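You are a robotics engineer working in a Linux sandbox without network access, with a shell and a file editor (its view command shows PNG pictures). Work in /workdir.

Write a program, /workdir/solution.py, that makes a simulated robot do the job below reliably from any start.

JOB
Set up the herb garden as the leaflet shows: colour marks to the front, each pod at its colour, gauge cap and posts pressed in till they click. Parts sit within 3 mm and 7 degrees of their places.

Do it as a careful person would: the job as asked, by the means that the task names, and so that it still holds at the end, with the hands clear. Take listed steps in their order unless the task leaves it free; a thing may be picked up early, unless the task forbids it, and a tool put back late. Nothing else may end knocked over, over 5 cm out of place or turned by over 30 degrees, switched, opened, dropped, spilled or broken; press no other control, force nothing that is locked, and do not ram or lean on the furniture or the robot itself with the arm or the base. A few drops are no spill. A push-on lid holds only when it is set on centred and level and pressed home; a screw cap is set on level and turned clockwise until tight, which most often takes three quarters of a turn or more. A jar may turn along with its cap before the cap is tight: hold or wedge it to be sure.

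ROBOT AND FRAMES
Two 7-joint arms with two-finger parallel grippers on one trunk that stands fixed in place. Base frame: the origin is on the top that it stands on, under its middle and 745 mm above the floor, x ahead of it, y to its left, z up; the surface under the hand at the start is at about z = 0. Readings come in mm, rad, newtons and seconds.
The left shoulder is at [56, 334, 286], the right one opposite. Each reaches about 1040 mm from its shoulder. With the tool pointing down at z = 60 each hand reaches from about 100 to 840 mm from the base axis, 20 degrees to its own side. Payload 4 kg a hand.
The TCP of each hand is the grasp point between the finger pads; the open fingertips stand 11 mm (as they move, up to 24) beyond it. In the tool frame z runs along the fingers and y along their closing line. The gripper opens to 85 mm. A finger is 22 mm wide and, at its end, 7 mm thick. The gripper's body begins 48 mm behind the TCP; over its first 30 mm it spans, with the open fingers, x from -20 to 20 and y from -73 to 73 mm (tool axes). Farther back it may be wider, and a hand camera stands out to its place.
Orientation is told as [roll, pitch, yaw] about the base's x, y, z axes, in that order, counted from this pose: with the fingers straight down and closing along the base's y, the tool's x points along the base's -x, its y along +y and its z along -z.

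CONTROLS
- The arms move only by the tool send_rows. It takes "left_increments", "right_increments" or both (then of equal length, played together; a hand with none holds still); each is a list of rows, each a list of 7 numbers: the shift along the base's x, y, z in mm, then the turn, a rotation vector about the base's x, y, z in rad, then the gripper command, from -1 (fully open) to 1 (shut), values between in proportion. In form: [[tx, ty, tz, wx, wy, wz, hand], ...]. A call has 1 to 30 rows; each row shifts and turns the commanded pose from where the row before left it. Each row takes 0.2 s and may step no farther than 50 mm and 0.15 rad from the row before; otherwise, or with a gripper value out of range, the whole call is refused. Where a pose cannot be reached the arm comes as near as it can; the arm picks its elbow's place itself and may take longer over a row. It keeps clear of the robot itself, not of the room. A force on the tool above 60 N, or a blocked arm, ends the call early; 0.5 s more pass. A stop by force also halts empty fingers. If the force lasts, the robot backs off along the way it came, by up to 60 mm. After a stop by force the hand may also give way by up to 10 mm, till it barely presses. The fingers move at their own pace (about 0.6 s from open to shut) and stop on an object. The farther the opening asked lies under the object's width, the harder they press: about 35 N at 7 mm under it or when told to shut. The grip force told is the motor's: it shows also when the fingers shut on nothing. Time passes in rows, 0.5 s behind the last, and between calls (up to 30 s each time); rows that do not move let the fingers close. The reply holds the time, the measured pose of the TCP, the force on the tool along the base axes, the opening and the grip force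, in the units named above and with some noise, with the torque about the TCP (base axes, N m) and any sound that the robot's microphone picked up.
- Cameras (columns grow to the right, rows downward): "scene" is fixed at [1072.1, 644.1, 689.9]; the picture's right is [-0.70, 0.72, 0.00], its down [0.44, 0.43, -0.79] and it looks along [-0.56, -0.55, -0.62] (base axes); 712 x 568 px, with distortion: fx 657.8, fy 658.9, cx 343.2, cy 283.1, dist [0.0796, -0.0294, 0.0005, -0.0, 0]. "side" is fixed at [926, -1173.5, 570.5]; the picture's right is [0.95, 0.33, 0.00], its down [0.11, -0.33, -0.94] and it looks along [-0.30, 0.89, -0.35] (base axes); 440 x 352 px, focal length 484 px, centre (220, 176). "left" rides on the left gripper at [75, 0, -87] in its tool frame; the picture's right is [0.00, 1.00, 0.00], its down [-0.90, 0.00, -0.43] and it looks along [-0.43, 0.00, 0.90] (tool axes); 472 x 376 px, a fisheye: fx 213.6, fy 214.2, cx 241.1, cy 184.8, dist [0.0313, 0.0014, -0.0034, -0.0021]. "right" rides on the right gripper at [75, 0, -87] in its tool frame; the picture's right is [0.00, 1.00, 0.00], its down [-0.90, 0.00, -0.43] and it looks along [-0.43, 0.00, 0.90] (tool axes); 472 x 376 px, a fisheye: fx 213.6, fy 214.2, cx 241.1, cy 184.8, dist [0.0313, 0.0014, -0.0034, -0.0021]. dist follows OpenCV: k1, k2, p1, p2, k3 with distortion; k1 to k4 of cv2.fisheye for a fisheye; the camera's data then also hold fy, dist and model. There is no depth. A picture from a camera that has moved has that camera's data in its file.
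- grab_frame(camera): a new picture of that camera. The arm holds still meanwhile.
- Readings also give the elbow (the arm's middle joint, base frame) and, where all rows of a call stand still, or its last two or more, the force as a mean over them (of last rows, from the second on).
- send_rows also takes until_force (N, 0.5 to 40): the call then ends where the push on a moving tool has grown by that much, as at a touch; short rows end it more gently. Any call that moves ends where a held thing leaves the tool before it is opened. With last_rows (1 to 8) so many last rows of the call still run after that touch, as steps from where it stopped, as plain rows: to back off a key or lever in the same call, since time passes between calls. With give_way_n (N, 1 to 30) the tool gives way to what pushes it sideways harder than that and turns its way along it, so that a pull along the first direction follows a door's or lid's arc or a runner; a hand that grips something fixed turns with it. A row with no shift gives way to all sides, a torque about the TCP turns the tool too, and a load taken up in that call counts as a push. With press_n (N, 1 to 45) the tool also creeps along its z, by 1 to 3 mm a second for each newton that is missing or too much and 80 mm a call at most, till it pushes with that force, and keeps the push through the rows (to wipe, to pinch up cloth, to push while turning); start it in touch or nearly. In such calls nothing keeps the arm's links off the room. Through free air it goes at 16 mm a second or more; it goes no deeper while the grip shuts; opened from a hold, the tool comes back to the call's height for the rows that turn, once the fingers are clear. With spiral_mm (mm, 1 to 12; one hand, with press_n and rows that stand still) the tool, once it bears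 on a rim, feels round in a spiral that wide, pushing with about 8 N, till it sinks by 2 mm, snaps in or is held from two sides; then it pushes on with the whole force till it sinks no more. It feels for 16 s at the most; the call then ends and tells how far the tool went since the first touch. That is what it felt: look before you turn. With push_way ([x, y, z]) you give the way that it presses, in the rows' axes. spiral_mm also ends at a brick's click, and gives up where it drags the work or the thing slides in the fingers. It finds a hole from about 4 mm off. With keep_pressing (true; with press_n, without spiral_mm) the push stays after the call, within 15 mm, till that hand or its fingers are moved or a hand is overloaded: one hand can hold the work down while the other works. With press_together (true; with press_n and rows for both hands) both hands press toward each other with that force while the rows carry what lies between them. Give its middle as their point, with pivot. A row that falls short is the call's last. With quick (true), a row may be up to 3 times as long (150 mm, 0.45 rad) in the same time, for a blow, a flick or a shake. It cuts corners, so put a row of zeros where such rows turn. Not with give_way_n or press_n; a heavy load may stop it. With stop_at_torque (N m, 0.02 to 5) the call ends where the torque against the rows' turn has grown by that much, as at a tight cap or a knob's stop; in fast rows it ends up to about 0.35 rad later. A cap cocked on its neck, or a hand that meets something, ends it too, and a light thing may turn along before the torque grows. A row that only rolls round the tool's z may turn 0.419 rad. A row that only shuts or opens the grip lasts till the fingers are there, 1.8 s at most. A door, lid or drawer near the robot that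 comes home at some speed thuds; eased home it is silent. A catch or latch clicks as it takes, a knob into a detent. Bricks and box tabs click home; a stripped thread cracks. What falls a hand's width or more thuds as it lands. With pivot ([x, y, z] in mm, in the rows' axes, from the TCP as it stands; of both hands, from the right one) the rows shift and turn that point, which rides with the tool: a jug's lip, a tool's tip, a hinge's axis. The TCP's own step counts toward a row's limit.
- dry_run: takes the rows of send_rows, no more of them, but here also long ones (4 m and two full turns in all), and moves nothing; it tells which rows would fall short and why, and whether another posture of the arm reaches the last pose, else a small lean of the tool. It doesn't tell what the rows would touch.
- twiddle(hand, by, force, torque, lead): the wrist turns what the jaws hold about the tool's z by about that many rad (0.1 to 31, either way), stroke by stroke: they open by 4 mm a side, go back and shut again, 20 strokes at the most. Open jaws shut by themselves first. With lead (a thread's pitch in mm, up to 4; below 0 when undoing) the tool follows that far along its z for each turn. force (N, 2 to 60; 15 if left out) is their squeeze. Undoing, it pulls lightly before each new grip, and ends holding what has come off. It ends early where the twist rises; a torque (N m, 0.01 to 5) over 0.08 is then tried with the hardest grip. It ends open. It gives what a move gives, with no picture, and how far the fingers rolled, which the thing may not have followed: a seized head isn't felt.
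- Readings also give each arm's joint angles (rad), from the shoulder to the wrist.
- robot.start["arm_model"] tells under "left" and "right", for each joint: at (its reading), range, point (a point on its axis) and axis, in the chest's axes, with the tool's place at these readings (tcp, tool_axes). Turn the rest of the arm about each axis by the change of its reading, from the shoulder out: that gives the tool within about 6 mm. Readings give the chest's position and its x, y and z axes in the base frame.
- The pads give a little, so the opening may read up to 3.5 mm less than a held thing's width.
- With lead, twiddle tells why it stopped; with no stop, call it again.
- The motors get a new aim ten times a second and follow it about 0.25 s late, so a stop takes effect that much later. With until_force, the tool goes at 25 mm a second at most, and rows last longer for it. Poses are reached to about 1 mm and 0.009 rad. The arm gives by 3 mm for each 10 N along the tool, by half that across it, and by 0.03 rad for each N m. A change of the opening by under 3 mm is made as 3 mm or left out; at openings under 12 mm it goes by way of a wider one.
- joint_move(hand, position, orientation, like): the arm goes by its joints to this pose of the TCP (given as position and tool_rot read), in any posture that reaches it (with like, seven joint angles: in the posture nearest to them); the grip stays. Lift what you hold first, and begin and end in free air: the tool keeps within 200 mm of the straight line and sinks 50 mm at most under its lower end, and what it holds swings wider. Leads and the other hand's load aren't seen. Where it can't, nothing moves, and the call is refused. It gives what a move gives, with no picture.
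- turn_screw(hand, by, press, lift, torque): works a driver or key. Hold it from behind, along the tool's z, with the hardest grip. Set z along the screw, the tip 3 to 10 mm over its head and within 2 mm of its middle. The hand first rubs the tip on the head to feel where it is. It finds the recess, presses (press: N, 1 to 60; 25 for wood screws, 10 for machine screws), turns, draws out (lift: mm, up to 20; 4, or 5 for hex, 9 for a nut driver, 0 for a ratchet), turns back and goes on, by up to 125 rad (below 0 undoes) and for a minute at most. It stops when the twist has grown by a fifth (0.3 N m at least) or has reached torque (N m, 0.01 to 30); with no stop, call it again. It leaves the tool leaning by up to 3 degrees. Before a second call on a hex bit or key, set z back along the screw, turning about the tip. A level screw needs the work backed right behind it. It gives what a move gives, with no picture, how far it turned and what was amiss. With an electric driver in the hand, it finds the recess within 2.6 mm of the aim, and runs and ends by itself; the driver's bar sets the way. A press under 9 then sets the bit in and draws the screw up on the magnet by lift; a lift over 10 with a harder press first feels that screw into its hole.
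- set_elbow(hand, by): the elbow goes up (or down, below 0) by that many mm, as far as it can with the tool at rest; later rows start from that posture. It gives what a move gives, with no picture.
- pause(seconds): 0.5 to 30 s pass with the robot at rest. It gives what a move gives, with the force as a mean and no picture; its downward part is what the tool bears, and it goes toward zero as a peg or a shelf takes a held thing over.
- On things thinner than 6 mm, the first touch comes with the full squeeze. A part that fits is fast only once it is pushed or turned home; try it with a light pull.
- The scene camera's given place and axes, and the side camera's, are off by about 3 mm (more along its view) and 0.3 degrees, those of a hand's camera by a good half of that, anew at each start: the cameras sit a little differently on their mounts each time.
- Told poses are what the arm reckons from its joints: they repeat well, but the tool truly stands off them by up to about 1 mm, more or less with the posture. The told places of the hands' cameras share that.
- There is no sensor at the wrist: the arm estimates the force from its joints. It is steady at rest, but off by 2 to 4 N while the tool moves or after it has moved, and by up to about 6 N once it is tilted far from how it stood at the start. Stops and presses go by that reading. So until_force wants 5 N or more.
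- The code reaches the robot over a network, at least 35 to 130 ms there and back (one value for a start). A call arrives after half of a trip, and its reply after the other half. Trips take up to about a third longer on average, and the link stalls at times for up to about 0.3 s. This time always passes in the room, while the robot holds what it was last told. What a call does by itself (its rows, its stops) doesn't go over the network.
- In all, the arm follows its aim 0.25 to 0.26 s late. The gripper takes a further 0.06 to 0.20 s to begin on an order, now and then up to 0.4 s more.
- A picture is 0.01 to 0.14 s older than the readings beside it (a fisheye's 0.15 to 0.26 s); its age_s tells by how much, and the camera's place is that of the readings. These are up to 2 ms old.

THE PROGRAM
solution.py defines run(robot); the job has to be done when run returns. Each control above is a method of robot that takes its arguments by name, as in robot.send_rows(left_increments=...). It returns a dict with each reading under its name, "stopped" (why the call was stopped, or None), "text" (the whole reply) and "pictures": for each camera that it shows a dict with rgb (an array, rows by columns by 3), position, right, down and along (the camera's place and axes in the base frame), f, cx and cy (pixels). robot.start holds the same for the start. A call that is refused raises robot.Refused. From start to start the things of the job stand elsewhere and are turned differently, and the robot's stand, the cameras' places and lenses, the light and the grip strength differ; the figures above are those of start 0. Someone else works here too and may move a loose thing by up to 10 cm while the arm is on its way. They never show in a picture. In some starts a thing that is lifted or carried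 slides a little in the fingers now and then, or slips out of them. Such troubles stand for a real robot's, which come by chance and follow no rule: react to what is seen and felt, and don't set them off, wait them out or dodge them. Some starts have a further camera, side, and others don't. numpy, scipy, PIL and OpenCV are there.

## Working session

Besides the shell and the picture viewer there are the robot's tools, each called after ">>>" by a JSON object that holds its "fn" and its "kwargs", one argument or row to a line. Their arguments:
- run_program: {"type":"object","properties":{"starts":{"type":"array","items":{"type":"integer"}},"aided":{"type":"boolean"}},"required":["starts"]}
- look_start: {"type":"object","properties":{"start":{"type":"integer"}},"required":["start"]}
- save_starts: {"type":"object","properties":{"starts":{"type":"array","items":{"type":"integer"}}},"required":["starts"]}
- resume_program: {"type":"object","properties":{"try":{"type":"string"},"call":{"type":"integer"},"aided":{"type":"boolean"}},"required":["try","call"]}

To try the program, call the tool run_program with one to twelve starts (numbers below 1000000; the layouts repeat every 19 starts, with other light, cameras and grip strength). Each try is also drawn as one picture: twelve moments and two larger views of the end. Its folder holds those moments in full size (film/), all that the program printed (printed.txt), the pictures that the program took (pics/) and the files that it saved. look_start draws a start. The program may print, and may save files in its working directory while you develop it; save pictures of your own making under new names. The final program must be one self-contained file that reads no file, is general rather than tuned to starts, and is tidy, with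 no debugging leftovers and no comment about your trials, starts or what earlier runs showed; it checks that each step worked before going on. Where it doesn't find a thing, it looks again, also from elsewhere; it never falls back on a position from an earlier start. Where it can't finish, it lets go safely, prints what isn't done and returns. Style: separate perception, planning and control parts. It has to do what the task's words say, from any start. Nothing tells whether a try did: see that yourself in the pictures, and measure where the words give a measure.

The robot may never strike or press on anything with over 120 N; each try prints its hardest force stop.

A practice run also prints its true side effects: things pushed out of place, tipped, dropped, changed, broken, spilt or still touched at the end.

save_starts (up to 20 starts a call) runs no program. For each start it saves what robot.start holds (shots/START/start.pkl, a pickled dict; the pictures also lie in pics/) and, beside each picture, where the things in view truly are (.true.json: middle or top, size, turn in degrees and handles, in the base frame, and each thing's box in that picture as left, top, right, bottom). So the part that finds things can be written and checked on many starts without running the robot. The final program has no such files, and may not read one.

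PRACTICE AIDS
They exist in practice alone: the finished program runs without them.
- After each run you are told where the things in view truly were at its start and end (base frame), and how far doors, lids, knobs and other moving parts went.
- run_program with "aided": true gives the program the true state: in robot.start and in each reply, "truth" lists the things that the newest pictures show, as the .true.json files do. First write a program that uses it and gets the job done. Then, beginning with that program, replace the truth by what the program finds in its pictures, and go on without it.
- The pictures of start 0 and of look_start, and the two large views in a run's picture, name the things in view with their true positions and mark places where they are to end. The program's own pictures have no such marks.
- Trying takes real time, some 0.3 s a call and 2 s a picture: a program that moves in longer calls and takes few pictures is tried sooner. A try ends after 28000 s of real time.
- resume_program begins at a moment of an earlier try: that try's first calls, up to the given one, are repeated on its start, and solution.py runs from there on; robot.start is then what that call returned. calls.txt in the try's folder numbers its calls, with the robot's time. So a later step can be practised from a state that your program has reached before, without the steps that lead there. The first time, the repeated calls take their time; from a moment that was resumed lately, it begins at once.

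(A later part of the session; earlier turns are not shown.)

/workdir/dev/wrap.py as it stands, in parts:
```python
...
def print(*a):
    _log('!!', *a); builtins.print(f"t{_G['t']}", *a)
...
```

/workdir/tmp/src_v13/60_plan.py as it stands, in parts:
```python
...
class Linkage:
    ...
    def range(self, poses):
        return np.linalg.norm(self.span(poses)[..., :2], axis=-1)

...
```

>>> {"fn": "run_program", "kwargs": {
  "starts": [1036,1037,1038,1039,1040,1041,1042,1043,1044,1045,1046,1047]
}}

```text
start 1036: the program ran to its end; ended at 611 s after 471 calls; force stops 0; side effects: none; picture: runs/028_start1036/film.png
truly, at the start (base frame, mm): herb garden tank middle [529.0, 28.0, 35.0], turned -7.0 degrees; planting deck middle [504.0, -347.0, 24.0], turned -174.0 degrees; level float middle [402.0, 353.0, 51.0], turned 93.0 degrees; pod basket middle [663.0, 293.0, 27.0], turned 93.0 degrees; basil pod middle [531.0, 361.0, 31.0], turned 93.0 degrees; pod dome middle [654.0, 443.0, 26.0], turned 93.0 degrees; pod basket middle [599.0, 289.0, 27.0], turned 93.0 degrees; chive pod middle [659.0, 368.0, 31.0], turned 93.0 degrees; pod dome middle [590.0, 439.0, 26.0], turned 93.0 degrees; pod basket middle [535.0, 286.0, 27.0], turned 93.0 degrees; dill pod middle [467.0, 357.0, 31.0], turned 93.0 degrees; pod dome middle [527.0, 435.0, 26.0], turned 93.0 degrees; pod basket middle [471.0, 282.0, 27.0], turned 93.0 degrees; chilli pod middle [595.0, 364.0, 31.0], turned 93.0 degrees; pod dome middle [463.0, 432.0, 26.0], turned 93.0 degrees; grow lamp middle [520.0, -229.0, 28.0], turned -174.0 degrees
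truly, at the end (base frame, mm): herb garden tank middle [526.0, 22.0, 35.0], turned -7.0 degrees; planting deck middle [526.0, 23.0, 74.0], turned -7.0 degrees; level float middle [527.0, 23.0, 53.0], turned 56.0 degrees; pod basket middle [424.0, 36.0, 61.0], turned 56.0 degrees; basil pod middle [423.0, 37.0, 68.0], turned 56.0 degrees; pod dome middle [424.0, 36.0, 92.0], turned 56.0 degrees; pod basket middle [480.0, 29.0, 61.0], turned 55.0 degrees; chive pod middle [480.0, 29.0, 68.0], turned 49.0 degrees; pod dome middle [480.0, 29.0, 92.0], turned 55.0 degrees; pod basket middle [573.0, 17.0, 61.0], turned 55.0 degrees; dill pod middle [571.0, 17.0, 68.0], turned 71.0 degrees; pod dome middle [573.0, 17.0, 92.0], turned 55.0 degrees; pod basket middle [629.0, 10.0, 61.0], turned 116.0 degrees; chilli pod middle [629.0, 11.0, 68.0], turned 56.0 degrees; pod dome middle [629.0, 10.0, 92.0], turned 26.0 degrees; grow lamp middle [526.0, 23.0, 225.0], turned 173.0 degrees
The herb garden is set up.

start 1037: the program ran to its end; ended at 566 s after 450 calls; force stops 0; side effects: none; picture: runs/028_start1037/film.png
truly, at the start (base frame, mm): herb garden tank middle [520.0, -17.0, 35.0], turned -147.0 degrees; planting deck middle [501.0, -366.0, 24.0], turned -178.0 degrees; level float middle [392.0, 327.0, 51.0], turned 93.0 degrees; pod basket middle [653.0, 267.0, 27.0], turned 93.0 degrees; basil pod middle [521.0, 335.0, 31.0], turned 93.0 degrees; pod dome middle [644.0, 417.0, 26.0], turned 93.0 degrees; pod basket middle [589.0, 263.0, 27.0], turned 93.0 degrees; chive pod middle [648.0, 342.0, 31.0], turned 93.0 degrees; pod dome middle [580.0, 413.0, 26.0], turned 93.0 degrees; pod basket middle [525.0, 260.0, 27.0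], turned 93.0 degrees; dill pod middle [457.0, 331.0, 31.0], turned 93.0 degrees; pod dome middle [516.0, 410.0, 26.0], turned 93.0 degrees; pod basket middle [461.0, 256.0, 27.0], turned 93.0 degrees; chilli pod middle [584.0, 338.0, 31.0], turned 93.0 degrees; pod dome middle [452.0, 406.0, 26.0], turned 93.0 degrees; grow lamp middle [524.0, -249.0, 28.0], turned -178.0 degrees
truly, at the end (base frame, mm): herb garden tank middle [520.0, -17.0, 35.0], turned -147.0 degrees; planting deck middle [520.0, -18.0, 74.0], turned -147.0 degrees; level float middle [519.0, -18.0, 53.0], turned 51.0 degrees; pod basket middle [560.0, 7.0, 61.0], turned 67.0 degrees; basil pod middle [608.0, 39.0, 68.0], turned 80.0 degrees; pod dome middle [607.0, 38.0, 92.0], turned 81.0 degrees; pod basket middle [607.0, 38.0, 61.0], turned 65.0 degrees; chive pod middle [560.0, 8.0, 68.0], turned 81.0 degrees; pod dome middle [560.0, 7.0, 92.0], turned 95.0 degrees; pod basket middle [481.0, -44.0, 61.0], turned 95.0 degrees; dill pod middle [481.0, -43.0, 68.0], turned 51.0 degrees; pod dome middle [481.0, -44.0, 92.0], turned 96.0 degrees; pod basket middle [433.0, -73.0, 61.0], turned 67.0 degrees; chilli pod middle [432.0, -73.0, 68.0], turned 52.0 degrees; pod dome middle [433.0, -73.0, 92.0], turned 6.0 degrees; grow lamp middle [520.0, -17.0, 225.0], turned -147.0 degrees
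The herb garden is set up.

start 1038: the program ran to its end; ended at 685 s after 513 calls; force stops 0; side effects: none; picture: runs/028_start1038/film.png
truly, at the start (base frame, mm): herb garden tank middle [527.0, -27.0, 35.0], turned 144.0 degrees; planting deck middle [467.0, -398.0, 24.0], turned 178.0 degrees; level float middle [389.0, 323.0, 51.0], turned 94.0 degrees; pod basket middle [650.0, 265.0, 27.0], turned 94.0 degrees; basil pod middle [518.0, 331.0, 31.0], turned 94.0 degrees; pod dome middle [640.0, 414.0, 26.0], turned 94.0 degrees; pod basket middle [587.0, 261.0, 27.0], turned 94.0 degrees; chive pod middle [645.0, 340.0, 31.0], turned 94.0 degrees; pod dome middle [577.0, 410.0, 26.0], turned 94.0 degrees; pod basket middle [523.0, 256.0, 27.0], turned 94.0 degrees; dill pod middle [454.0, 327.0, 31.0], turned 94.0 degrees; pod dome middle [513.0, 406.0, 26.0], turned 94.0 degrees; pod basket middle [459.0, 252.0, 27.0], turned 94.0 degrees; chilli pod middle [582.0, 335.0, 31.0], turned 94.0 degrees; pod dome middle [449.0, 402.0, 26.0], turned 94.0 degrees; grow lamp middle [500.0, -284.0, 28.0], turned 178.0 degrees
truly, at the end (base frame, mm): herb garden tank middle [520.0, -39.0, 35.0], turned 145.0 degrees; planting deck middle [519.0, -38.0, 74.0], turned 145.0 degrees; level float middle [520.0, -38.0, 53.0], turned 58.0 degrees; pod basket middle [604.0, -99.0, 61.0], turned 60.0 degrees; basil pod middle [604.0, -100.0, 68.0], turned 60.0 degrees; pod dome middle [604.0, -99.0, 92.0], turned 43.0 degrees; pod basket middle [557.0, -66.0, 61.0], turned 59.0 degrees; chive pod middle [557.0, -66.0, 68.0], turned 59.0 degrees; pod dome middle [557.0, -66.0, 92.0], turned 43.0 degrees; pod basket middle [480.0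, -11.0, 61.0], turned 60.0 degrees; dill pod middle [480.0, -11.0, 68.0], turned 60.0 degrees; pod dome middle [480.0, -11.0, 92.0], turned 43.0 degrees; pod basket middle [435.0, 22.0, 61.0], turned 87.0 degrees; chilli pod middle [435.0, 23.0, 68.0], turned 57.0 degrees; pod dome middle [435.0, 22.0, 92.0], turned 104.0 degrees; grow lamp middle [520.0, -38.0, 225.0], turned 145.0 degrees
Setback: the deck does not go in.
The herb garden is set up.

start 1039: the program ran to its end; ended at 620 s after 453 calls; force stops 0; side effects: none; picture: runs/028_start1039/film.png
truly, at the start (base frame, mm): herb garden tank middle [535.0, -106.0, 35.0], turned 84.0 degrees; planting deck middle [483.0, -500.0, 24.0], turned -177.0 degrees; level float middle [388.0, 245.0, 51.0], turned 90.0 degrees; pod basket middle [645.0, 170.0, 27.0], turned 90.0 degrees; basil pod middle [517.0, 245.0, 31.0], turned 90.0 degrees; pod dome middle [645.0, 320.0, 26.0], turned 90.0 degrees; pod basket middle [581.0, 170.0, 27.0], turned 90.0 degrees; chive pod middle [645.0, 245.0, 31.0], turned 90.0 degrees; pod dome middle [581.0, 320.0, 26.0], turned 90.0 degrees; pod basket middle [517.0, 170.0, 27.0], turned 90.0 degrees; dill pod middle [453.0, 245.0, 31.0], turned 90.0 degrees; pod dome middle [517.0, 320.0, 26.0], turned 90.0 degrees; pod basket middle [439.0, 148.0, 27.0], turned 11.0 degrees; chilli pod middle [581.0, 245.0, 31.0], turned 90.0 degrees; pod dome middle [444.0, 301.0, 26.0], turned 102.0 degrees; grow lamp middle [407.0, -392.0, 28.0], turned -3.0 degrees
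truly, at the end (base frame, mm): herb garden tank middle [533.0, -104.0, 35.0], turned 84.0 degrees; planting deck middle [533.0, -105.0, 74.0], turned 84.0 degrees; level float middle [533.0, -105.0, 53.0], turned 54.0 degrees; pod basket middle [539.0, -58.0, 61.0], turned 27.0 degrees; basil pod middle [522.0, -208.0, 68.0], turned 56.0 degrees; pod dome middle [522.0, -208.0, 92.0], turned 37.0 degrees; pod basket middle [543.0, -2.0, 61.0], turned 66.0 degrees; chive pod middle [528.0, -152.0, 68.0], turned 25.0 degrees; pod dome middle [529.0, -151.0, 92.0], turned 28.0 degrees; pod basket middle [522.0, -207.0, 61.0], turned 55.0 degrees; dill pod middle [538.0, -58.0, 68.0], turned 71.0 degrees; pod dome middle [538.0, -58.0, 92.0], turned 6.0 degrees; pod basket middle [529.0, -151.0, 61.0], turned -9.0 degrees; chilli pod middle [544.0, -2.0, 68.0], turned 66.0 degrees; pod dome middle [543.0, -1.0, 93.0], turned 77.0 degrees; grow lamp middle [534.0, -105.0, 225.0], turned 84.0 degrees
The herb garden is set up.

start 1040: the program ran to its end; ended at 579 s after 457 calls; force stops 0; side effects: none; picture: runs/028_start1040/film.png
truly, at the start (base frame, mm): herb garden tank middle [526.0, -20.0, 35.0], turned 12.0 degrees; planting deck middle [482.0, -393.0, 24.0], turned 179.0 degrees; level float middle [400.0, 342.0, 51.0], turned 86.0 degrees; pod basket middle [651.0, 250.0, 27.0], turned 86.0 degrees; basil pod middle [528.0, 333.0, 31.0], turned 86.0 degrees; pod dome middle [661.0, 400.0, 26.0], turned 86.0 degrees; pod basket middle [587.0, 254.0, 27.0], turned 86.0 degrees; chive pod middle [656.0, 325.0, 31.0], turned 86.0 degrees; pod dome middle [597.0, 404.0, 26.0], turned 86.0 degrees; pod basket middle [523.0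, 259.0, 27.0], turned 86.0 degrees; dill pod middle [464.0, 338.0, 31.0], turned 86.0 degrees; pod dome middle [533.0, 408.0, 26.0], turned 86.0 degrees; pod basket middle [452.0, 272.0, 27.0], turned -179.0 degrees; chilli pod middle [592.0, 329.0, 31.0], turned 86.0 degrees; pod dome middle [466.0, 433.0, 26.0], turned -171.0 degrees; grow lamp middle [512.0, -278.0, 28.0], turned 179.0 degrees
truly, at the end (base frame, mm): herb garden tank middle [524.0, -21.0, 35.0], turned 12.0 degrees; planting deck middle [524.0, -20.0, 74.0], turned 12.0 degrees; level float middle [523.0, -21.0, 53.0], turned 53.0 degrees; pod basket middle [570.0, -11.0, 61.0], turned 53.0 degrees; basil pod middle [421.0, -41.0, 68.0], turned 50.0 degrees; pod dome middle [421.0, -41.0, 92.0], turned 73.0 degrees; pod basket middle [478.0, -30.0, 61.0], turned 67.0 degrees; chive pod middle [478.0, -28.0, 68.0], turned 67.0 degrees; pod dome middle [478.0, -30.0, 92.0], turned 84.0 degrees; pod basket middle [421.0, -41.0, 61.0], turned 50.0 degrees; dill pod middle [569.0, -11.0, 68.0], turned 38.0 degrees; pod dome middle [570.0, -11.0, 92.0], turned 83.0 degrees; pod basket middle [626.0, 1.0, 61.0], turned 146.0 degrees; chilli pod middle [626.0, 1.0, 68.0], turned 51.0 degrees; pod dome middle [626.0, 1.0, 92.0], turned 143.0 degrees; grow lamp middle [524.0, -21.0, 225.0], turned -168.0 degrees
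The herb garden is set up.

start 1041: the program ran to its end; ended at 602 s after 459 calls; force stops 0; side effects: none; picture: runs/028_start1041/film.png
truly, at the start (base frame, mm): herb garden tank middle [552.0, 26.0, 35.0], turned 94.0 degrees; planting deck middle [479.0, -385.0, 24.0], turned -179.0 degrees; level float middle [393.0, 339.0, 51.0], turned 91.0 degrees; pod basket middle [651.0, 266.0, 27.0], turned 91.0 degrees; basil pod middle [522.0, 340.0, 31.0], turned 91.0 degrees; pod dome middle [650.0, 416.0, 26.0], turned 91.0 degrees; pod basket middle [587.0, 266.0, 27.0], turned 91.0 degrees; chive pod middle [650.0, 341.0, 31.0], turned 91.0 degrees; pod dome middle [586.0, 416.0, 26.0], turned 91.0 degrees; pod basket middle [523.0, 265.0, 27.0], turned 91.0 degrees; dill pod middle [458.0, 339.0, 31.0], turned 91.0 degrees; pod dome middle [522.0, 415.0, 26.0], turned 91.0 degrees; pod basket middle [459.0, 264.0, 27.0], turned 91.0 degrees; chilli pod middle [586.0, 341.0, 31.0], turned 91.0 degrees; pod dome middle [458.0, 414.0, 26.0], turned 91.0 degrees; grow lamp middle [505.0, -270.0, 28.0], turned -179.0 degrees
truly, at the end (base frame, mm): herb garden tank middle [544.0, 23.0, 35.0], turned 94.0 degrees; planting deck middle [545.0, 24.0, 74.0], turned 94.0 degrees; level float middle [545.0, 24.0, 53.0], turned 64.0 degrees; pod basket middle [551.0, -81.0, 61.0], turned 46.0 degrees; basil pod middle [551.0, -81.0, 68.0], turned 31.0 degrees; pod dome middle [551.0, -81.0, 92.0], turned 14.0 degrees; pod basket middle [548.0, -22.0, 61.0], turned 35.0 degrees; chive pod middle [548.0, -23.0, 68.0], turned 35.0 degrees; pod dome middle [548.0, -22.0, 92.0], turned 17.0 degrees; pod basket middle [542.0, 72.0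, 61.0], turned 35.0 degrees; dill pod middle [541.0, 72.0, 68.0], turned 65.0 degrees; pod dome middle [542.0, 72.0, 92.0], turned 17.0 degrees; pod basket middle [538.0, 127.0, 61.0], turned 66.0 degrees; chilli pod middle [537.0, 127.0, 68.0], turned 65.0 degrees; pod dome middle [538.0, 127.0, 92.0], turned 47.0 degrees; grow lamp middle [545.0, 23.0, 225.0], turned -86.0 degrees
The herb garden is set up.

start 1042: the program ran to its end; ended at 588 s after 462 calls; force stops 0; side effects: none; picture: runs/028_start1042/film.png
truly, at the start (base frame, mm): herb garden tank middle [370.0, -380.0, 35.0], turned 135.0 degrees; planting deck middle [88.0, -629.0, 24.0], turned 134.0 degrees; level float middle [523.0, -25.0, 51.0], turned 47.0 degrees; pod basket middle [660.0, -255.0, 27.0], turned 47.0 degrees; basil pod middle [617.0, -113.0, 31.0], turned 47.0 degrees; pod dome middle [762.0, -146.0, 26.0], turned 47.0 degrees; pod basket middle [613.0, -212.0, 27.0], turned 47.0 degrees; chive pod middle [711.0, -200.0, 31.0], turned 47.0 degrees; pod dome middle [715.0, -102.0, 26.0], turned 47.0 degrees; pod basket middle [578.0, -156.0, 27.0], turned -64.0 degrees; dill pod middle [570.0, -70.0, 31.0], turned 47.0 degrees; pod dome middle [668.0, -58.0, 26.0], turned 47.0 degrees; pod basket middle [519.0, -124.0, 27.0], turned 47.0 degrees; chilli pod middle [664.0, -157.0, 31.0], turned 47.0 degrees; pod dome middle [622.0, -15.0, 26.0], turned 47.0 degrees; grow lamp middle [190.0, -569.0, 28.0], turned 134.0 degrees
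truly, at the end (base frame, mm): herb garden tank middle [368.0, -377.0, 35.0], turned 135.0 degrees; planting deck middle [368.0, -377.0, 74.0], turned 135.0 degrees; level float middle [368.0, -377.0, 53.0], turned 2.0 degrees; pod basket middle [400.0, -411.0, 61.0], turned 3.0 degrees; basil pod middle [440.0, -450.0, 68.0], turned 16.0 degrees; pod dome middle [294.0, -303.0, 92.0], turned 152.0 degrees; pod basket middle [440.0, -451.0, 61.0], turned 16.0 degrees; chive pod middle [401.0, -410.0, 68.0], turned 18.0 degrees; pod dome middle [334.0, -345.0, 92.0], turned 33.0 degrees; pod basket middle [334.0, -345.0, 61.0], turned -125.0 degrees; dill pod middle [334.0, -345.0, 68.0], turned 15.0 degrees; pod dome middle [440.0, -451.0, 92.0], turned 10.0 degrees; pod basket middle [294.0, -303.0, 61.0], turned 17.0 degrees; chilli pod middle [294.0, -303.0, 68.0], turned 62.0 degrees; pod dome middle [400.0, -411.0, 92.0], turned -12.0 degrees; grow lamp middle [368.0, -378.0, 225.0], turned 135.0 degrees
The herb garden is set up.

start 1043: the program ran to its end; ended at 610 s after 461 calls; force stops 0; side effects: none; picture: runs/028_start1043/film.png
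truly, at the start (base frame, mm): herb garden tank middle [493.0, -17.0, 35.0], turned 49.0 degrees; planting deck middle [481.0, -386.0, 24.0], turned 178.0 degrees; level float middle [393.0, 329.0, 51.0], turned 96.0 degrees; pod basket middle [656.0, 279.0, 27.0], turned 96.0 degrees; basil pod middle [522.0, 341.0, 31.0], turned 96.0 degrees; pod dome middle [642.0, 428.0, 26.0], turned 96.0 degrees; pod basket middle [592.0, 273.0, 27.0], turned 96.0 degrees; chive pod middle [649.0, 354.0, 31.0], turned 96.0 degrees; pod dome middle [578.0, 422.0, 26.0], turned 96.0 degrees; pod basket middle [529.0, 267.0, 27.0], turned 96.0 degrees; dill pod middle [458.0, 335.0, 31.0], turned 96.0 degrees; pod dome middle [514.0, 416.0, 26.0], turned 96.0 degrees; pod basket middle [465.0, 260.0, 27.0], turned 96.0 degrees; chilli pod middle [585.0, 347.0, 31.0], turned 96.0 degrees; pod dome middle [451.0, 410.0, 26.0], turned 96.0 degrees; grow lamp middle [536.0, -247.0, 28.0], turned 5.0 degrees
truly, at the end (base frame, mm): herb garden tank middle [491.0, -18.0, 35.0], turned 49.0 degrees; planting deck middle [491.0, -18.0, 74.0], turned 49.0 degrees; level float middle [491.0, -17.0, 53.0], turned 55.0 degrees; pod basket middle [460.0, -53.0, 61.0], turned 54.0 degrees; basil pod middle [423.0, -97.0, 68.0], turned 12.0 degrees; pod dome middle [423.0, -96.0, 92.0], turned -8.0 degrees; pod basket middle [423.0, -96.0, 61.0], turned 59.0 degrees; chive pod middle [460.0, -52.0, 68.0], turned -6.0 degrees; pod dome middle [460.0, -53.0, 92.0], turned -20.0 degrees; pod basket middle [521.0, 17.0, 61.0], turned 100.0 degrees; dill pod middle [521.0, 18.0, 68.0], turned 55.0 degrees; pod dome middle [521.0, 17.0, 92.0], turned 115.0 degrees; pod basket middle [560.0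, 61.0, 61.0], turned 85.0 degrees; chilli pod middle [559.0, 60.0, 68.0], turned 70.0 degrees; pod dome middle [559.0, 61.0, 92.0], turned 85.0 degrees; grow lamp middle [491.0, -17.0, 225.0], turned 49.0 degrees
The herb garden is set up.

start 1044: the simulator could not run this start; take another

start 1045: the program ran to its end; ended at 613 s after 470 calls; force stops 0; side effects: none; picture: runs/028_start1045/film.png
truly, at the start (base frame, mm): herb garden tank middle [532.0, -9.0, 35.0], turned -165.0 degrees; planting deck middle [510.0, -363.0, 24.0], turned -176.0 degrees; level float middle [391.0, 339.0, 51.0], turned 93.0 degrees; pod basket middle [651.0, 279.0, 27.0], turned 93.0 degrees; basil pod middle [519.0, 346.0, 31.0], turned 93.0 degrees; pod dome middle [643.0, 428.0, 26.0], turned 93.0 degrees; pod basket middle [588.0, 275.0, 27.0], turned 93.0 degrees; chive pod middle [647.0, 353.0, 31.0], turned 93.0 degrees; pod dome middle [579.0, 425.0, 26.0], turned 93.0 degrees; pod basket middle [524.0, 271.0, 27.0], turned 93.0 degrees; dill pod middle [455.0, 342.0, 31.0], turned 93.0 degrees; pod dome middle [515.0, 421.0, 26.0], turned 93.0 degrees; pod basket middle [460.0, 267.0, 27.0], turned 93.0 degrees; chilli pod middle [583.0, 350.0, 31.0], turned 93.0 degrees; pod dome middle [451.0, 417.0, 26.0], turned 93.0 degrees; grow lamp middle [529.0, -246.0, 28.0], turned -176.0 degrees
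truly, at the end (base frame, mm): herb garden tank middle [528.0, -13.0, 35.0], turned -165.0 degrees; planting deck middle [528.0, -14.0, 74.0], turned -165.0 degrees; level float middle [527.0, -14.0, 53.0], turned 63.0 degrees; pod basket middle [628.0, 12.0, 61.0], turned 63.0 degrees; basil pod middle [629.0, 12.0, 68.0], turned 63.0 degrees; pod dome middle [628.0, 12.0, 92.0], turned 63.0 degrees; pod basket middle [574.0, -2.0, 61.0], turned 78.0 degrees; chive pod middle [573.0, -1.0, 68.0], turned 63.0 degrees; pod dome middle [574.0, -2.0, 92.0], turned 78.0 degrees; pod basket middle [483.0, -26.0, 61.0], turned 78.0 degrees; dill pod middle [483.0, -26.0, 68.0], turned 48.0 degrees; pod dome middle [483.0, -26.0, 92.0], turned 78.0 degrees; pod basket middle [428.0, -40.0, 61.0], turned 48.0 degrees; chilli pod middle [428.0, -41.0, 68.0], turned 48.0 degrees; pod dome middle [428.0, -40.0, 92.0], turned 48.0 degrees; grow lamp middle [528.0, -13.0, 225.0], turned -165.0 degrees
The herb garden is set up.

start 1046: the program ran to its end; ended at 654 s after 475 calls; force stops 0; side effects: none; picture: runs/028_start1046/film.png
truly, at the start (base frame, mm): herb garden tank middle [461.0, -50.0, 35.0], turned 66.0 degrees; planting deck middle [419.0, -448.0, 24.0], turned -176.0 degrees; level float middle [334.0, 298.0, 51.0], turned 91.0 degrees; pod basket middle [592.0, 228.0, 27.0], turned 91.0 degrees; basil pod middle [463.0, 301.0, 31.0], turned 91.0 degrees; pod dome middle [589.0, 378.0, 26.0], turned 91.0 degrees; pod basket middle [528.0, 227.0, 27.0], turned 91.0 degrees; chive pod middle [591.0, 303.0, 31.0], turned 91.0 degrees; pod dome middle [525.0, 377.0, 26.0], turned 91.0 degrees; pod basket middle [464.0,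 226.0, 27.0], turned 91.0 degrees; dill pod middle [399.0, 300.0, 31.0], turned 91.0 degrees; pod dome middle [461.0, 376.0, 26.0], turned 91.0 degrees; pod basket middle [400.0, 225.0, 27.0], turned 91.0 degrees; chilli pod middle [527.0, 302.0, 31.0], turned 91.0 degrees; pod dome middle [397.0, 375.0, 26.0], turned 91.0 degrees; grow lamp middle [440.0, -331.0, 28.0], turned -176.0 degrees
truly, at the end (base frame, mm): herb garden tank middle [459.0, -49.0, 35.0], turned 66.0 degrees; planting deck middle [460.0, -49.0, 74.0], turned 66.0 degrees; level float middle [459.0, -49.0, 53.0], turned 52.0 degrees; pod basket middle [418.0, -144.0, 61.0], turned 52.0 degrees; basil pod middle [418.0, -145.0, 68.0], turned 21.0 degrees; pod dome middle [419.0, -144.0, 92.0], turned 7.0 degrees; pod basket middle [442.0, -92.0, 61.0], turned 17.0 degrees; chive pod middle [441.0, -93.0, 68.0], turned 17.0 degrees; pod dome middle [442.0, -92.0, 92.0], turned -9.0 degrees; pod basket middle [480.0, -6.0, 61.0], turned 15.0 degrees; dill pod middle [480.0, -6.0, 68.0], turned 61.0 degrees; pod dome middle [480.0, -5.0, 92.0], turned -9.0 degrees; pod basket middle [502.0, 46.0, 61.0], turned 38.0 degrees; chilli pod middle [503.0, 45.0, 68.0], turned 68.0 degrees; pod dome middle [502.0, 46.0, 92.0], turned 22.0 degrees; grow lamp middle [459.0, -49.0, 225.0], turned -114.0 degrees
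The herb garden is set up.

start 1047: the program ran to its end; ended at 590 s after 468 calls; force stops 0; side effects: none; picture: runs/028_start1047/film.png
truly, at the start (base frame, mm): herb garden tank middle [525.0, -80.0, 35.0], turned -89.0 degrees; planting deck middle [494.0, -478.0, 24.0], turned 177.0 degrees; level float middle [394.0, 253.0, 51.0], turned 89.0 degrees; pod basket middle [650.0, 175.0, 27.0], turned 89.0 degrees; basil pod middle [523.0, 251.0, 31.0], turned 89.0 degrees; pod dome middle [652.0, 325.0, 26.0], turned 89.0 degrees; pod basket middle [586.0, 176.0, 27.0], turned 89.0 degrees; chive pod middle [651.0, 250.0, 31.0], turned 89.0 degrees; pod dome middle [588.0, 326.0, 26.0], turned 89.0 degrees; pod basket middle [522.0, 177.0, 27.0], turned 89.0 degrees; dill pod middle [459.0, 252.0, 31.0], turned 89.0 degrees; pod dome middle [524.0, 326.0, 26.0], turned 89.0 degrees; pod basket middle [458.0, 177.0, 27.0], turned 89.0 degrees; chilli pod middle [587.0, 251.0, 31.0], turned 89.0 degrees; pod dome middle [460.0, 327.0, 26.0], turned 89.0 degrees; grow lamp middle [528.0, -365.0, 28.0], turned 177.0 degrees
truly, at the end (base frame, mm): herb garden tank middle [525.0, -80.0, 35.0], turned -89.0 degrees; planting deck middle [525.0, -79.0, 74.0], turned -89.0 degrees; level float middle [525.0, -80.0, 53.0], turned 61.0 degrees; pod basket middle [524.0, -32.0, 61.0], turned 31.0 degrees; basil pod middle [524.0, 25.0, 68.0], turned 45.0 degrees; pod dome middle [523.0, 25.0, 92.0], turned 30.0 degrees; pod basket middle [526.0, -126.0, 61.0], turned 60.0 degrees; chive pod middle [524.0, -33.0, 68.0], turned 31.0 degrees; pod dome middle [524.0, -32.0, 92.0], turned 13.0 degrees; pod basket middle [523.0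, 25.0, 61.0], turned 75.0 degrees; dill pod middle [526.0, -126.0, 68.0], turned 59.0 degrees; pod dome middle [526.0, -126.0, 92.0], turned 15.0 degrees; pod basket middle [527.0, -183.0, 61.0], turned 45.0 degrees; chilli pod middle [528.0, -184.0, 68.0], turned 46.0 degrees; pod dome middle [527.0, -183.0, 92.0], turned 136.0 degrees; grow lamp middle [525.0, -79.0, 225.0], turned -89.0 degrees
The herb garden is set up.
```

```bash
cd /workdir && ls && ls runs 2>/dev/null | tail -20; cat tmp/t47.py; cat tmp/m.py; cmp solution.py tmp/solution_v13.py && echo same
```

```text
dev
pics
runs
shots
solution.py
src
start0
tmp
027_start1028
027_start1029
027_start1030
027_start1031
027_start1032
027_start1033
027_start1034
027_start1035
028_start1036
028_start1037
028_start1038
028_start1039
028_start1040
028_start1041
028_start1042
028_start1043
028_start1044
028_start1045
028_start1046
028_start1047
exec(open('dev/load.py').read())
import os
intool=squared(make_pose([75,0,-87],np.array([[0,1,0],[-.9,0,-.43],[-.43,0,.9]]).T))
ENDS={1024:(493,-17,49),1025:(525,-32,-161),1026:(532,-10,-165),1027:(460,-51,66),1028:(525,-80,-89),1029:(482,22,-78),1030:(507,76,20),1031:(551,-8,110),1032:(496,14,129),1033:(524,149,13),1034:(558,63,-82),1035:(553,68,23)}
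TOP=Shape([Lathe((53,14.3),(54,14.3),tone=None)],[(circle(14.3,54),0)])
def measure(run,end,draw=None):
    names=[f[:-4] for f in sorted(os.listdir(f'runs/{run}/pics')) if f.endswith('png') and ('left' in f or 'right' in f)]
    rows=[]
    for n in names[-14:]:
        j=json.load(open(f'runs/{run}/pics/{n}.json')); eye=np.array(j['position'])
        tank=level_pose(end[0],end[1],0,np.radians(end[2])); loc=transform(inverse(tank),eye)
        if abs(loc[0])>230 or abs(loc[1])>110 or eye[2]>460: continue
        v=P(run,n); tool=v.told@inverse(intool)
        if tool[2,3]<150: continue
        for b in hand_blocks(85)+hand_blocks(50)+hand_blocks(18): v.hide(transform(tool,b),2)
        others=[Body('d',DOME,tank@level_pose(x,0,70)) for x in HOLE_XS]+[Body('p',POST,tank@level_pose(x,0,51.5)) for x in POST_XS]
        f=fit_shape(TANK,tank,[v],(3,3,2,.003,.003,.02),others,reaches=(5,3,2,1.5,1.5))
        if f.support<.6: continue
        for x in HOLE_XS:
            if abs(x-loc[0])>150: continue
            p=f.pose@level_pose(x,0,41)
            g=fit_shape(TOP,p,[v],(3,3,.01,1e-6,1e-6,1e-6),reaches=(3,2,1.5,1.5))
            d=(inverse(f.pose)@g.pose)[:2,3]-[x,0]
            if g.support>.6 and g.count>15:
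                rows.append((x,n,d,g.support))
                if draw is not None: draw.append(zoom(v,TOP,g.pose,220,14,.8,1))
    return rows
if __name__=='__main__':
    draw=[]
    for s,e in ENDS.items():
        rows=measure(f'027_start{s}',e,draw if s in(1032,1034) else None)
        print(s,'  '.join(f"{x:.0f}:"+'/'.join(f"{np.linalg.norm(d):.1f}" for xx,n,d,_ in rows if xx==x) for x in HOLE_XS))
        if s in(1032,1034):
            for r in rows: print('      ',r[0],r[1],r[2],round(r[3],2))
    sheet(draw,6)
import cv2,numpy as np,sys
run=sys.argv[1]; ims=[]
for a in sys.argv[2:]:
    if ':' in a: run,a=a.split(':')
    n=a[:3]+{'r':'_right','l':'_left','S':'_scene','D':'_side'}[a[3]]
    im=cv2.imread(f'runs/{run}/pics/{n}.png')
    im=cv2.resize(im,(440,350),interpolation=cv2.INTER_AREA); cv2.putText(im,run[9:]+' '+a,(5,18),0,.6,(0,0,255),2); ims.append(im)
while len(ims)%4: ims.append(ims[0]*0)
cv2.imwrite('tmp/a.png',np.vstack([np.hstack(ims[i:i+4]) for i in range(0,len(ims),4)]))
same
```

```bash
cd /workdir && ls runs/028_start1038 runs/028_start1038/film runs/028_start1044; cat runs/028_start1038/printed.txt; cat runs/028_start1038/calls.txt | sed -n 1,140p | cut -c1-200
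```

```text
runs/028_start1038:
calls.txt
film
film.png
pics
printed.txt
solution.py

runs/028_start1038/film:
00_0s.png
01_50s.png
02_134s.png
03_182s.png
04_251s.png
05_334s.png
06_422s.png
07_469s.png
08_516s.png
09_564s.png
10_652s.png
11_685s.png

runs/028_start1044:
pics
printed.txt
solution.py
Setback: the deck does not go in.
The herb garden is set up.
1 5.4 s send_rows
2 12.9 s joint_move
3 13.0 s dry_run
4 15.6 s send_rows
5 15.6 s grab_frame
6 15.7 s dry_run
7 19.2 s send_rows
8 19.3 s grab_frame
9 19.4 s dry_run
10 22.9 s send_rows
11 23.0 s grab_frame
12 23.2 s grab_frame
13 23.4 s grab_frame
14 31.3 s dry_run
15 34.5 s send_rows
16 34.5 s grab_frame
17 34.6 s dry_run
18 36.1 s send_rows
19 36.2 s grab_frame
20 36.3 s grab_frame
21 43.8 s dry_run
22 46.7 s send_rows
23 46.8 s grab_frame
24 46.9 s dry_run
25 50.4 s send_rows
26 50.5 s grab_frame
27 50.6 s dry_run
28 54.1 s send_rows
29 54.2 s grab_frame
30 54.4 s dry_run
31 58.5 s send_rows
32 58.5 s grab_frame
33 58.6 s dry_run
34 60.4 s send_rows
35 60.5 s grab_frame
36 60.5 s dry_run
37 62.3 s send_rows
38 62.3 s grab_frame
39 62.4 s dry_run
40 64.4 s send_rows
41 64.4 s grab_frame
42 64.5 s grab_frame
43 94.5 s dry_run
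44 97.5 s send_rows
45 97.6 s grab_frame
46 97.7 s dry_run
47 99.2 s send_rows
48 99.2 s grab_frame
49 100.4 s send_rows
50 102.3 s send_rows
51 103.5 s send_rows
52 105.4 s send_rows
53 105.5 s dry_run
54 109.1 s send_rows
55 109.2 s grab_frame
56 109.2 s grab_frame
57 112.7 s send_rows
58 113.6 s send_rows
59 114.5 s send_rows
60 116.0 s send_rows
61 116.0 s grab_frame
62 116.1 s grab_frame
63 134.5 s send_rows
64 134.6 s grab_frame
65 134.6 s grab_frame
66 137.4 s send_rows
67 137.5 s dry_run
68 138.7 s send_rows
69 138.7 s grab_frame
70 138.8 s grab_frame
71 141.7 s send_rows
72 143.1 s send_rows
73 144.0 s send_rows
74 145.0 s send_rows
75 145.9 s send_rows
76 147.2 s send_rows
77 147.2 s grab_frame
78 147.3 s grab_frame
79 166.3 s send_rows
80 166.3 s grab_frame
81 166.4 s grab_frame
82 169.2 s send_rows
83 169.3 s dry_run
84 172.0 s send_rows
85 174.0 s send_rows
86 176.2 s send_rows
87 177.1 s send_rows
88 178.3 s send_rows
89 178.4 s dry_run
90 182.4 s send_rows
91 182.4 s grab_frame
92 182.5 s grab_frame
93 182.9 s dry_run
94 186.0 s send_rows
95 186.1 s grab_frame
96 186.3 s dry_run
97 187.6 s send_rows
98 187.7 s grab_frame
99 188.8 s send_rows
100 190.7 s send_rows
101 191.9 s send_rows
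102 193.8 s send_rows
103 193.9 s dry_run
104 197.5 s send_rows
105 197.6 s grab_frame
106 197.6 s grab_frame
107 201.0 s send_rows
108 202.1 s send_rows
109 203.0 s send_rows
110 204.4 s send_rows
111 204.5 s grab_frame
112 204.5 s grab_frame
113 223.5 s send_rows
114 224.9 s send_rows
115 226.0 s send_rows
116 226.1 s grab_frame
117 226.2 s grab_frame
118 226.7 s dry_run
119 228.5 s send_rows
120 228.5 s grab_frame
121 228.6 s dry_run
122 229.8 s send_rows
123 229.8 s grab_frame
124 231.7 s send_rows
125 232.8 s send_rows
126 234.8 s send_rows
127 238.1 s send_rows
128 238.1 s dry_run
129 242.3 s send_rows
130 242.3 s grab_frame
131 242.4 s grab_frame
132 244.3 s send_rows
133 248.5 s send_rows
134 249.4 s send_rows
135 250.6 s send_rows
136 250.7 s grab_frame
137 250.7 s grab_frame
138 251.2 s dry_run
139 253.7 s send_rows
140 253.7 s grab_frame
```

```bash
cd /workdir && sed -e 's/^ENDS=.*/ENDS={1036:(526,22,-7),1037:(520,-17,-147),1038:(520,-39,145),1039:(533,-104,84),1040:(524,-21,12),1041:(544,23,94),1042:(368,-377,135),1043:(491,-18,49),1045:(528,-13,-165),1046:(459,-49,66),1047:(525,-80,-89)}/' -e "s/027_start/028_start/" -e 's/(1032,1034)/(1038,1042)/g' tmp/t47.py > tmp/t48.py && time python3 tmp/t48.py
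```

```text
1036 -104:1.4/1.3/1.7  -47:0.8/0.8/0.9  47:2.2/2.2/2.1/1.2  104:2.0/1.6
1037 -104:0.4/0.9/0.8  -47:1.3/0.8/0.9  47:1.3/1.4/1.1/0.7  104:0.7/0.9/0.5
1038 -104:0.7/0.9/0.5  -47:0.5/1.2/1.4/0.6/1.7  47:1.8/1.7/1.1/1.8  104:1.2/1.1/1.2
       -104.0 449_right [-0.58  0.39] 0.9
       -47.0 449_right [-0.08  0.48] 0.7
       -104.0 457_right [-0.6  0.7] 1.0
       -47.0 480_left [1.17 0.41] 0.9
       47.0 480_left [1.69 0.54] 0.91
       104.0 480_left [ 0.46 -1.08] 0.91
       -47.0 487_left [1.38 0.43] 0.9
       47.0 487_left [1.67 0.48] 0.83
       104.0 487_left [ 0.25 -1.09] 0.96
       -104.0 499_right [-0.43  0.26] 0.96
       -47.0 499_right [0.52 0.33] 1.0
       47.0 499_right [0.83 0.69] 1.0
       -47.0 504_left [1.68 0.2 ] 0.89
       47.0 504_left [1.7 0.5] 0.96
       104.0 504_left [ 0.43 -1.08] 0.96
1039 -104:0.9/1.0/0.9  -47:1.5/1.5/1.1  47:1.5/1.7/0.5/0.7/1.1/0.8  104:1.4/1.5/1.5
1040 -104:1.0/1.0/0.8  -47:1.5/1.4/1.9  47:0.8/0.5  104:0.7/1.0
1041 -104:1.8/1.9/0.7  -47:0.9/1.4  47:2.0/2.1/1.5/2.2  104:0.6/0.6/0.6
1042 -104:1.4/1.4/1.1/1.5  -47:0.4/1.4  47:1.2/1.3/1.5  104:0.4/0.4
       -104.0 401_right [0.89 1.11] 0.71
       -104.0 411_right [1.03 0.97] 0.76
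       47.0 433_right [0.16 1.14] 0.95
       104.0 433_right [ 0.09 -0.34] 0.96
       47.0 440_right [-0.08  1.26] 0.95
       104.0 440_right [-0.25 -0.37] 0.96
       -104.0 451_right [0.74 0.78] 0.84
       -47.0 451_right [-0.34  0.29] 0.88
       -104.0 455_right [0.96 1.19] 0.71
       -47.0 455_right [-0.92  1.08] 0.77
       47.0 455_right [-0.11  1.49] 0.95
1043 -104:0.7/0.7/0.3  -47:0.0/0.4/0.3  47:0.9/1.3/0.9/0.3  104:0.5/1.5
1045 -104:1.6  -47:0.6/0.9/0.4/0.6  47:0.9/0.8/0.9/0.6  104:1.9/1.9/2.1/2.0
1046 -104:0.9/1.0/0.6  -47:1.0/1.5/1.3/1.1  47:2.0/1.9/1.4/1.7  104:0.9/1.1/0.5/1.2
1047 -104:0.8/0.6/0.6  -47:0.5/0.5/0.9/1.4  47:0.1/0.1/0.3/0.3  104:0.4/0.2
real	0m5.784s
user	0m5.489s
sys	0m0.240s
```

```bash
cd /workdir && cat > tmp/ends.py <<'E'
import cv2,numpy as np,sys,os
run=sys.argv[1]; ims=[]
for d in sorted(os.listdir('runs')):
    if not d.startswith(run) or not os.path.exists(f'runs/{d}/film.png'): continue
    im=cv2.imread(f'runs/{d}/film.png'); print(d,im.shape)
E
python3 tmp/ends.py 028; ls runs/028_start1038/pics | grep png | sed -n 18,45p | tr '\n' ' '
```

```text
028_start1036 (1000, 1280, 3)
028_start1037 (1000, 1280, 3)
028_start1038 (1000, 1280, 3)
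028_start1039 (1000, 1280, 3)
028_start1040 (1000, 1280, 3)
028_start1041 (1000, 1280, 3)
028_start1042 (1000, 1280, 3)
028_start1043 (1000, 1280, 3)
028_start1045 (1000, 1280, 3)
028_start1046 (1000, 1280, 3)
028_start1047 (1000, 1280, 3)
045_left.png 049_left.png 050_scene.png 054_right.png 057_right.png 066_right.png 067_scene.png 073_right.png 074_scene.png 077_right.png 078_scene.png 082_right.png 083_scene.png 091_right.png 092_scene.png 095_right.png 096_scene.png 107_right.png 108_scene.png 111_right.png 114_right.png 122_right.png 123_scene.png 128_right.png 129_scene.png 134_right.png 135_scene.png 138_left.png 
```

View /workdir/runs/028_start1038/film.png

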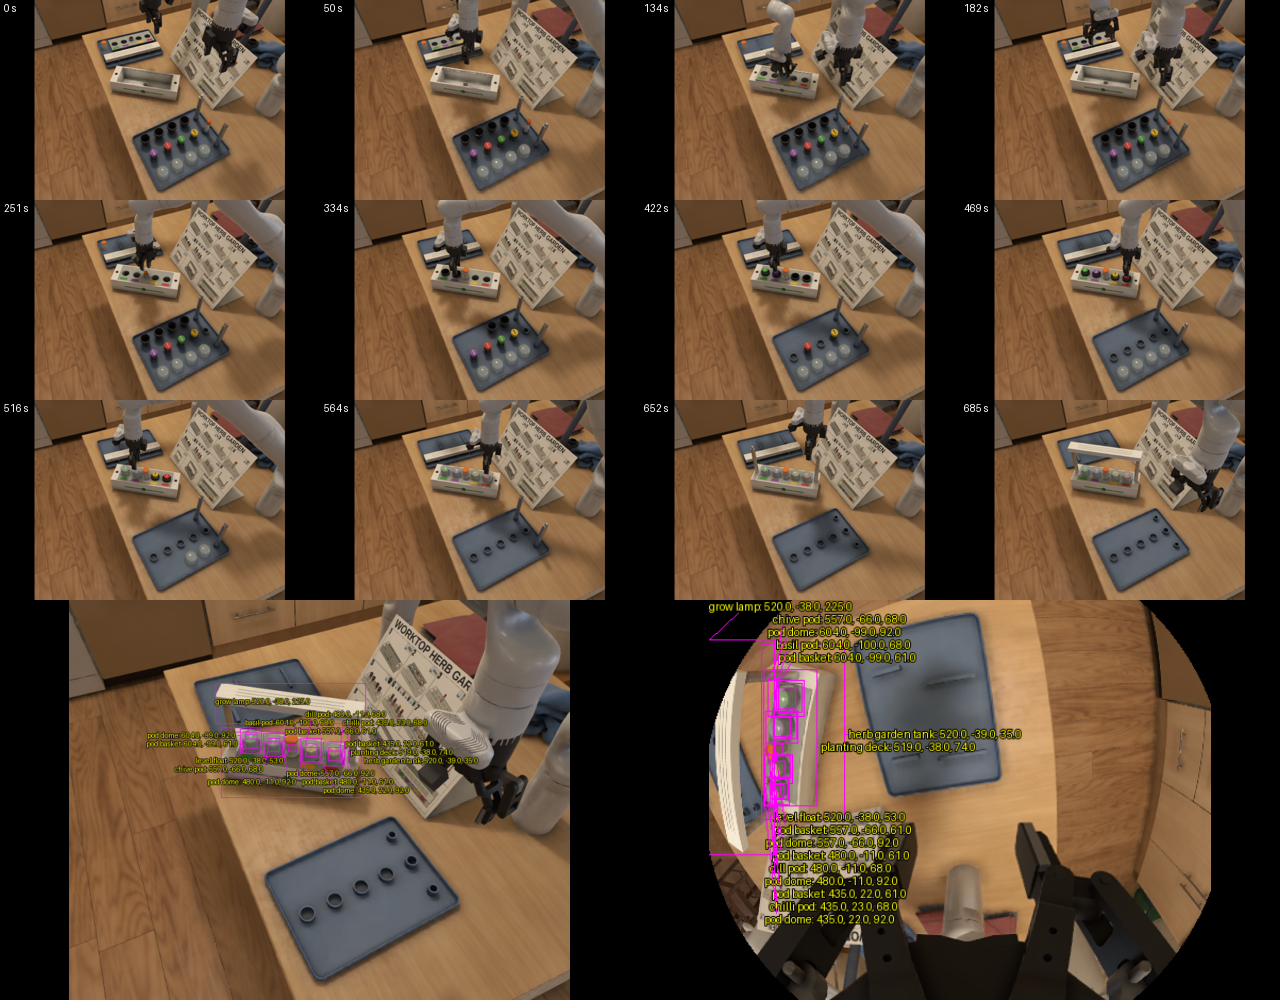

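```bash
cd /workdir && python3 tmp/m.py 028_start1038 054r 057r 066r 067S 073r 074S 077r 078S 082r 083S 091r 092S 095r 096S 107r 108S; cp tmp/a.png tmp/a1.png
cat > tmp/ends.py <<'E'
import cv2,numpy as np,sys,os
run=sys.argv[1]; ims=[]
for d in sorted(os.listdir('runs')):
    if not d.startswith(run) or not os.path.exists(f'runs/{d}/film.png'): continue
    f=sorted(os.listdir(f'runs/{d}/film'))[-1]
    im=cv2.imread(f'runs/{d}/film/{f}')
    im=cv2.resize(im,(500,400),interpolation=cv2.INTER_AREA); cv2.putText(im,d[9:],(5,18),0,.6,(0,0,255),2); ims.append(im)
while len(ims)%4: ims.append(ims[0]*0)
cv2.imwrite('tmp/b.png',np.vstack([np.hstack(ims[i:i+4]) for i in range(0,len(ims),4)]))
E
python3 tmp/ends.py 028
```

```text
(no output)
```

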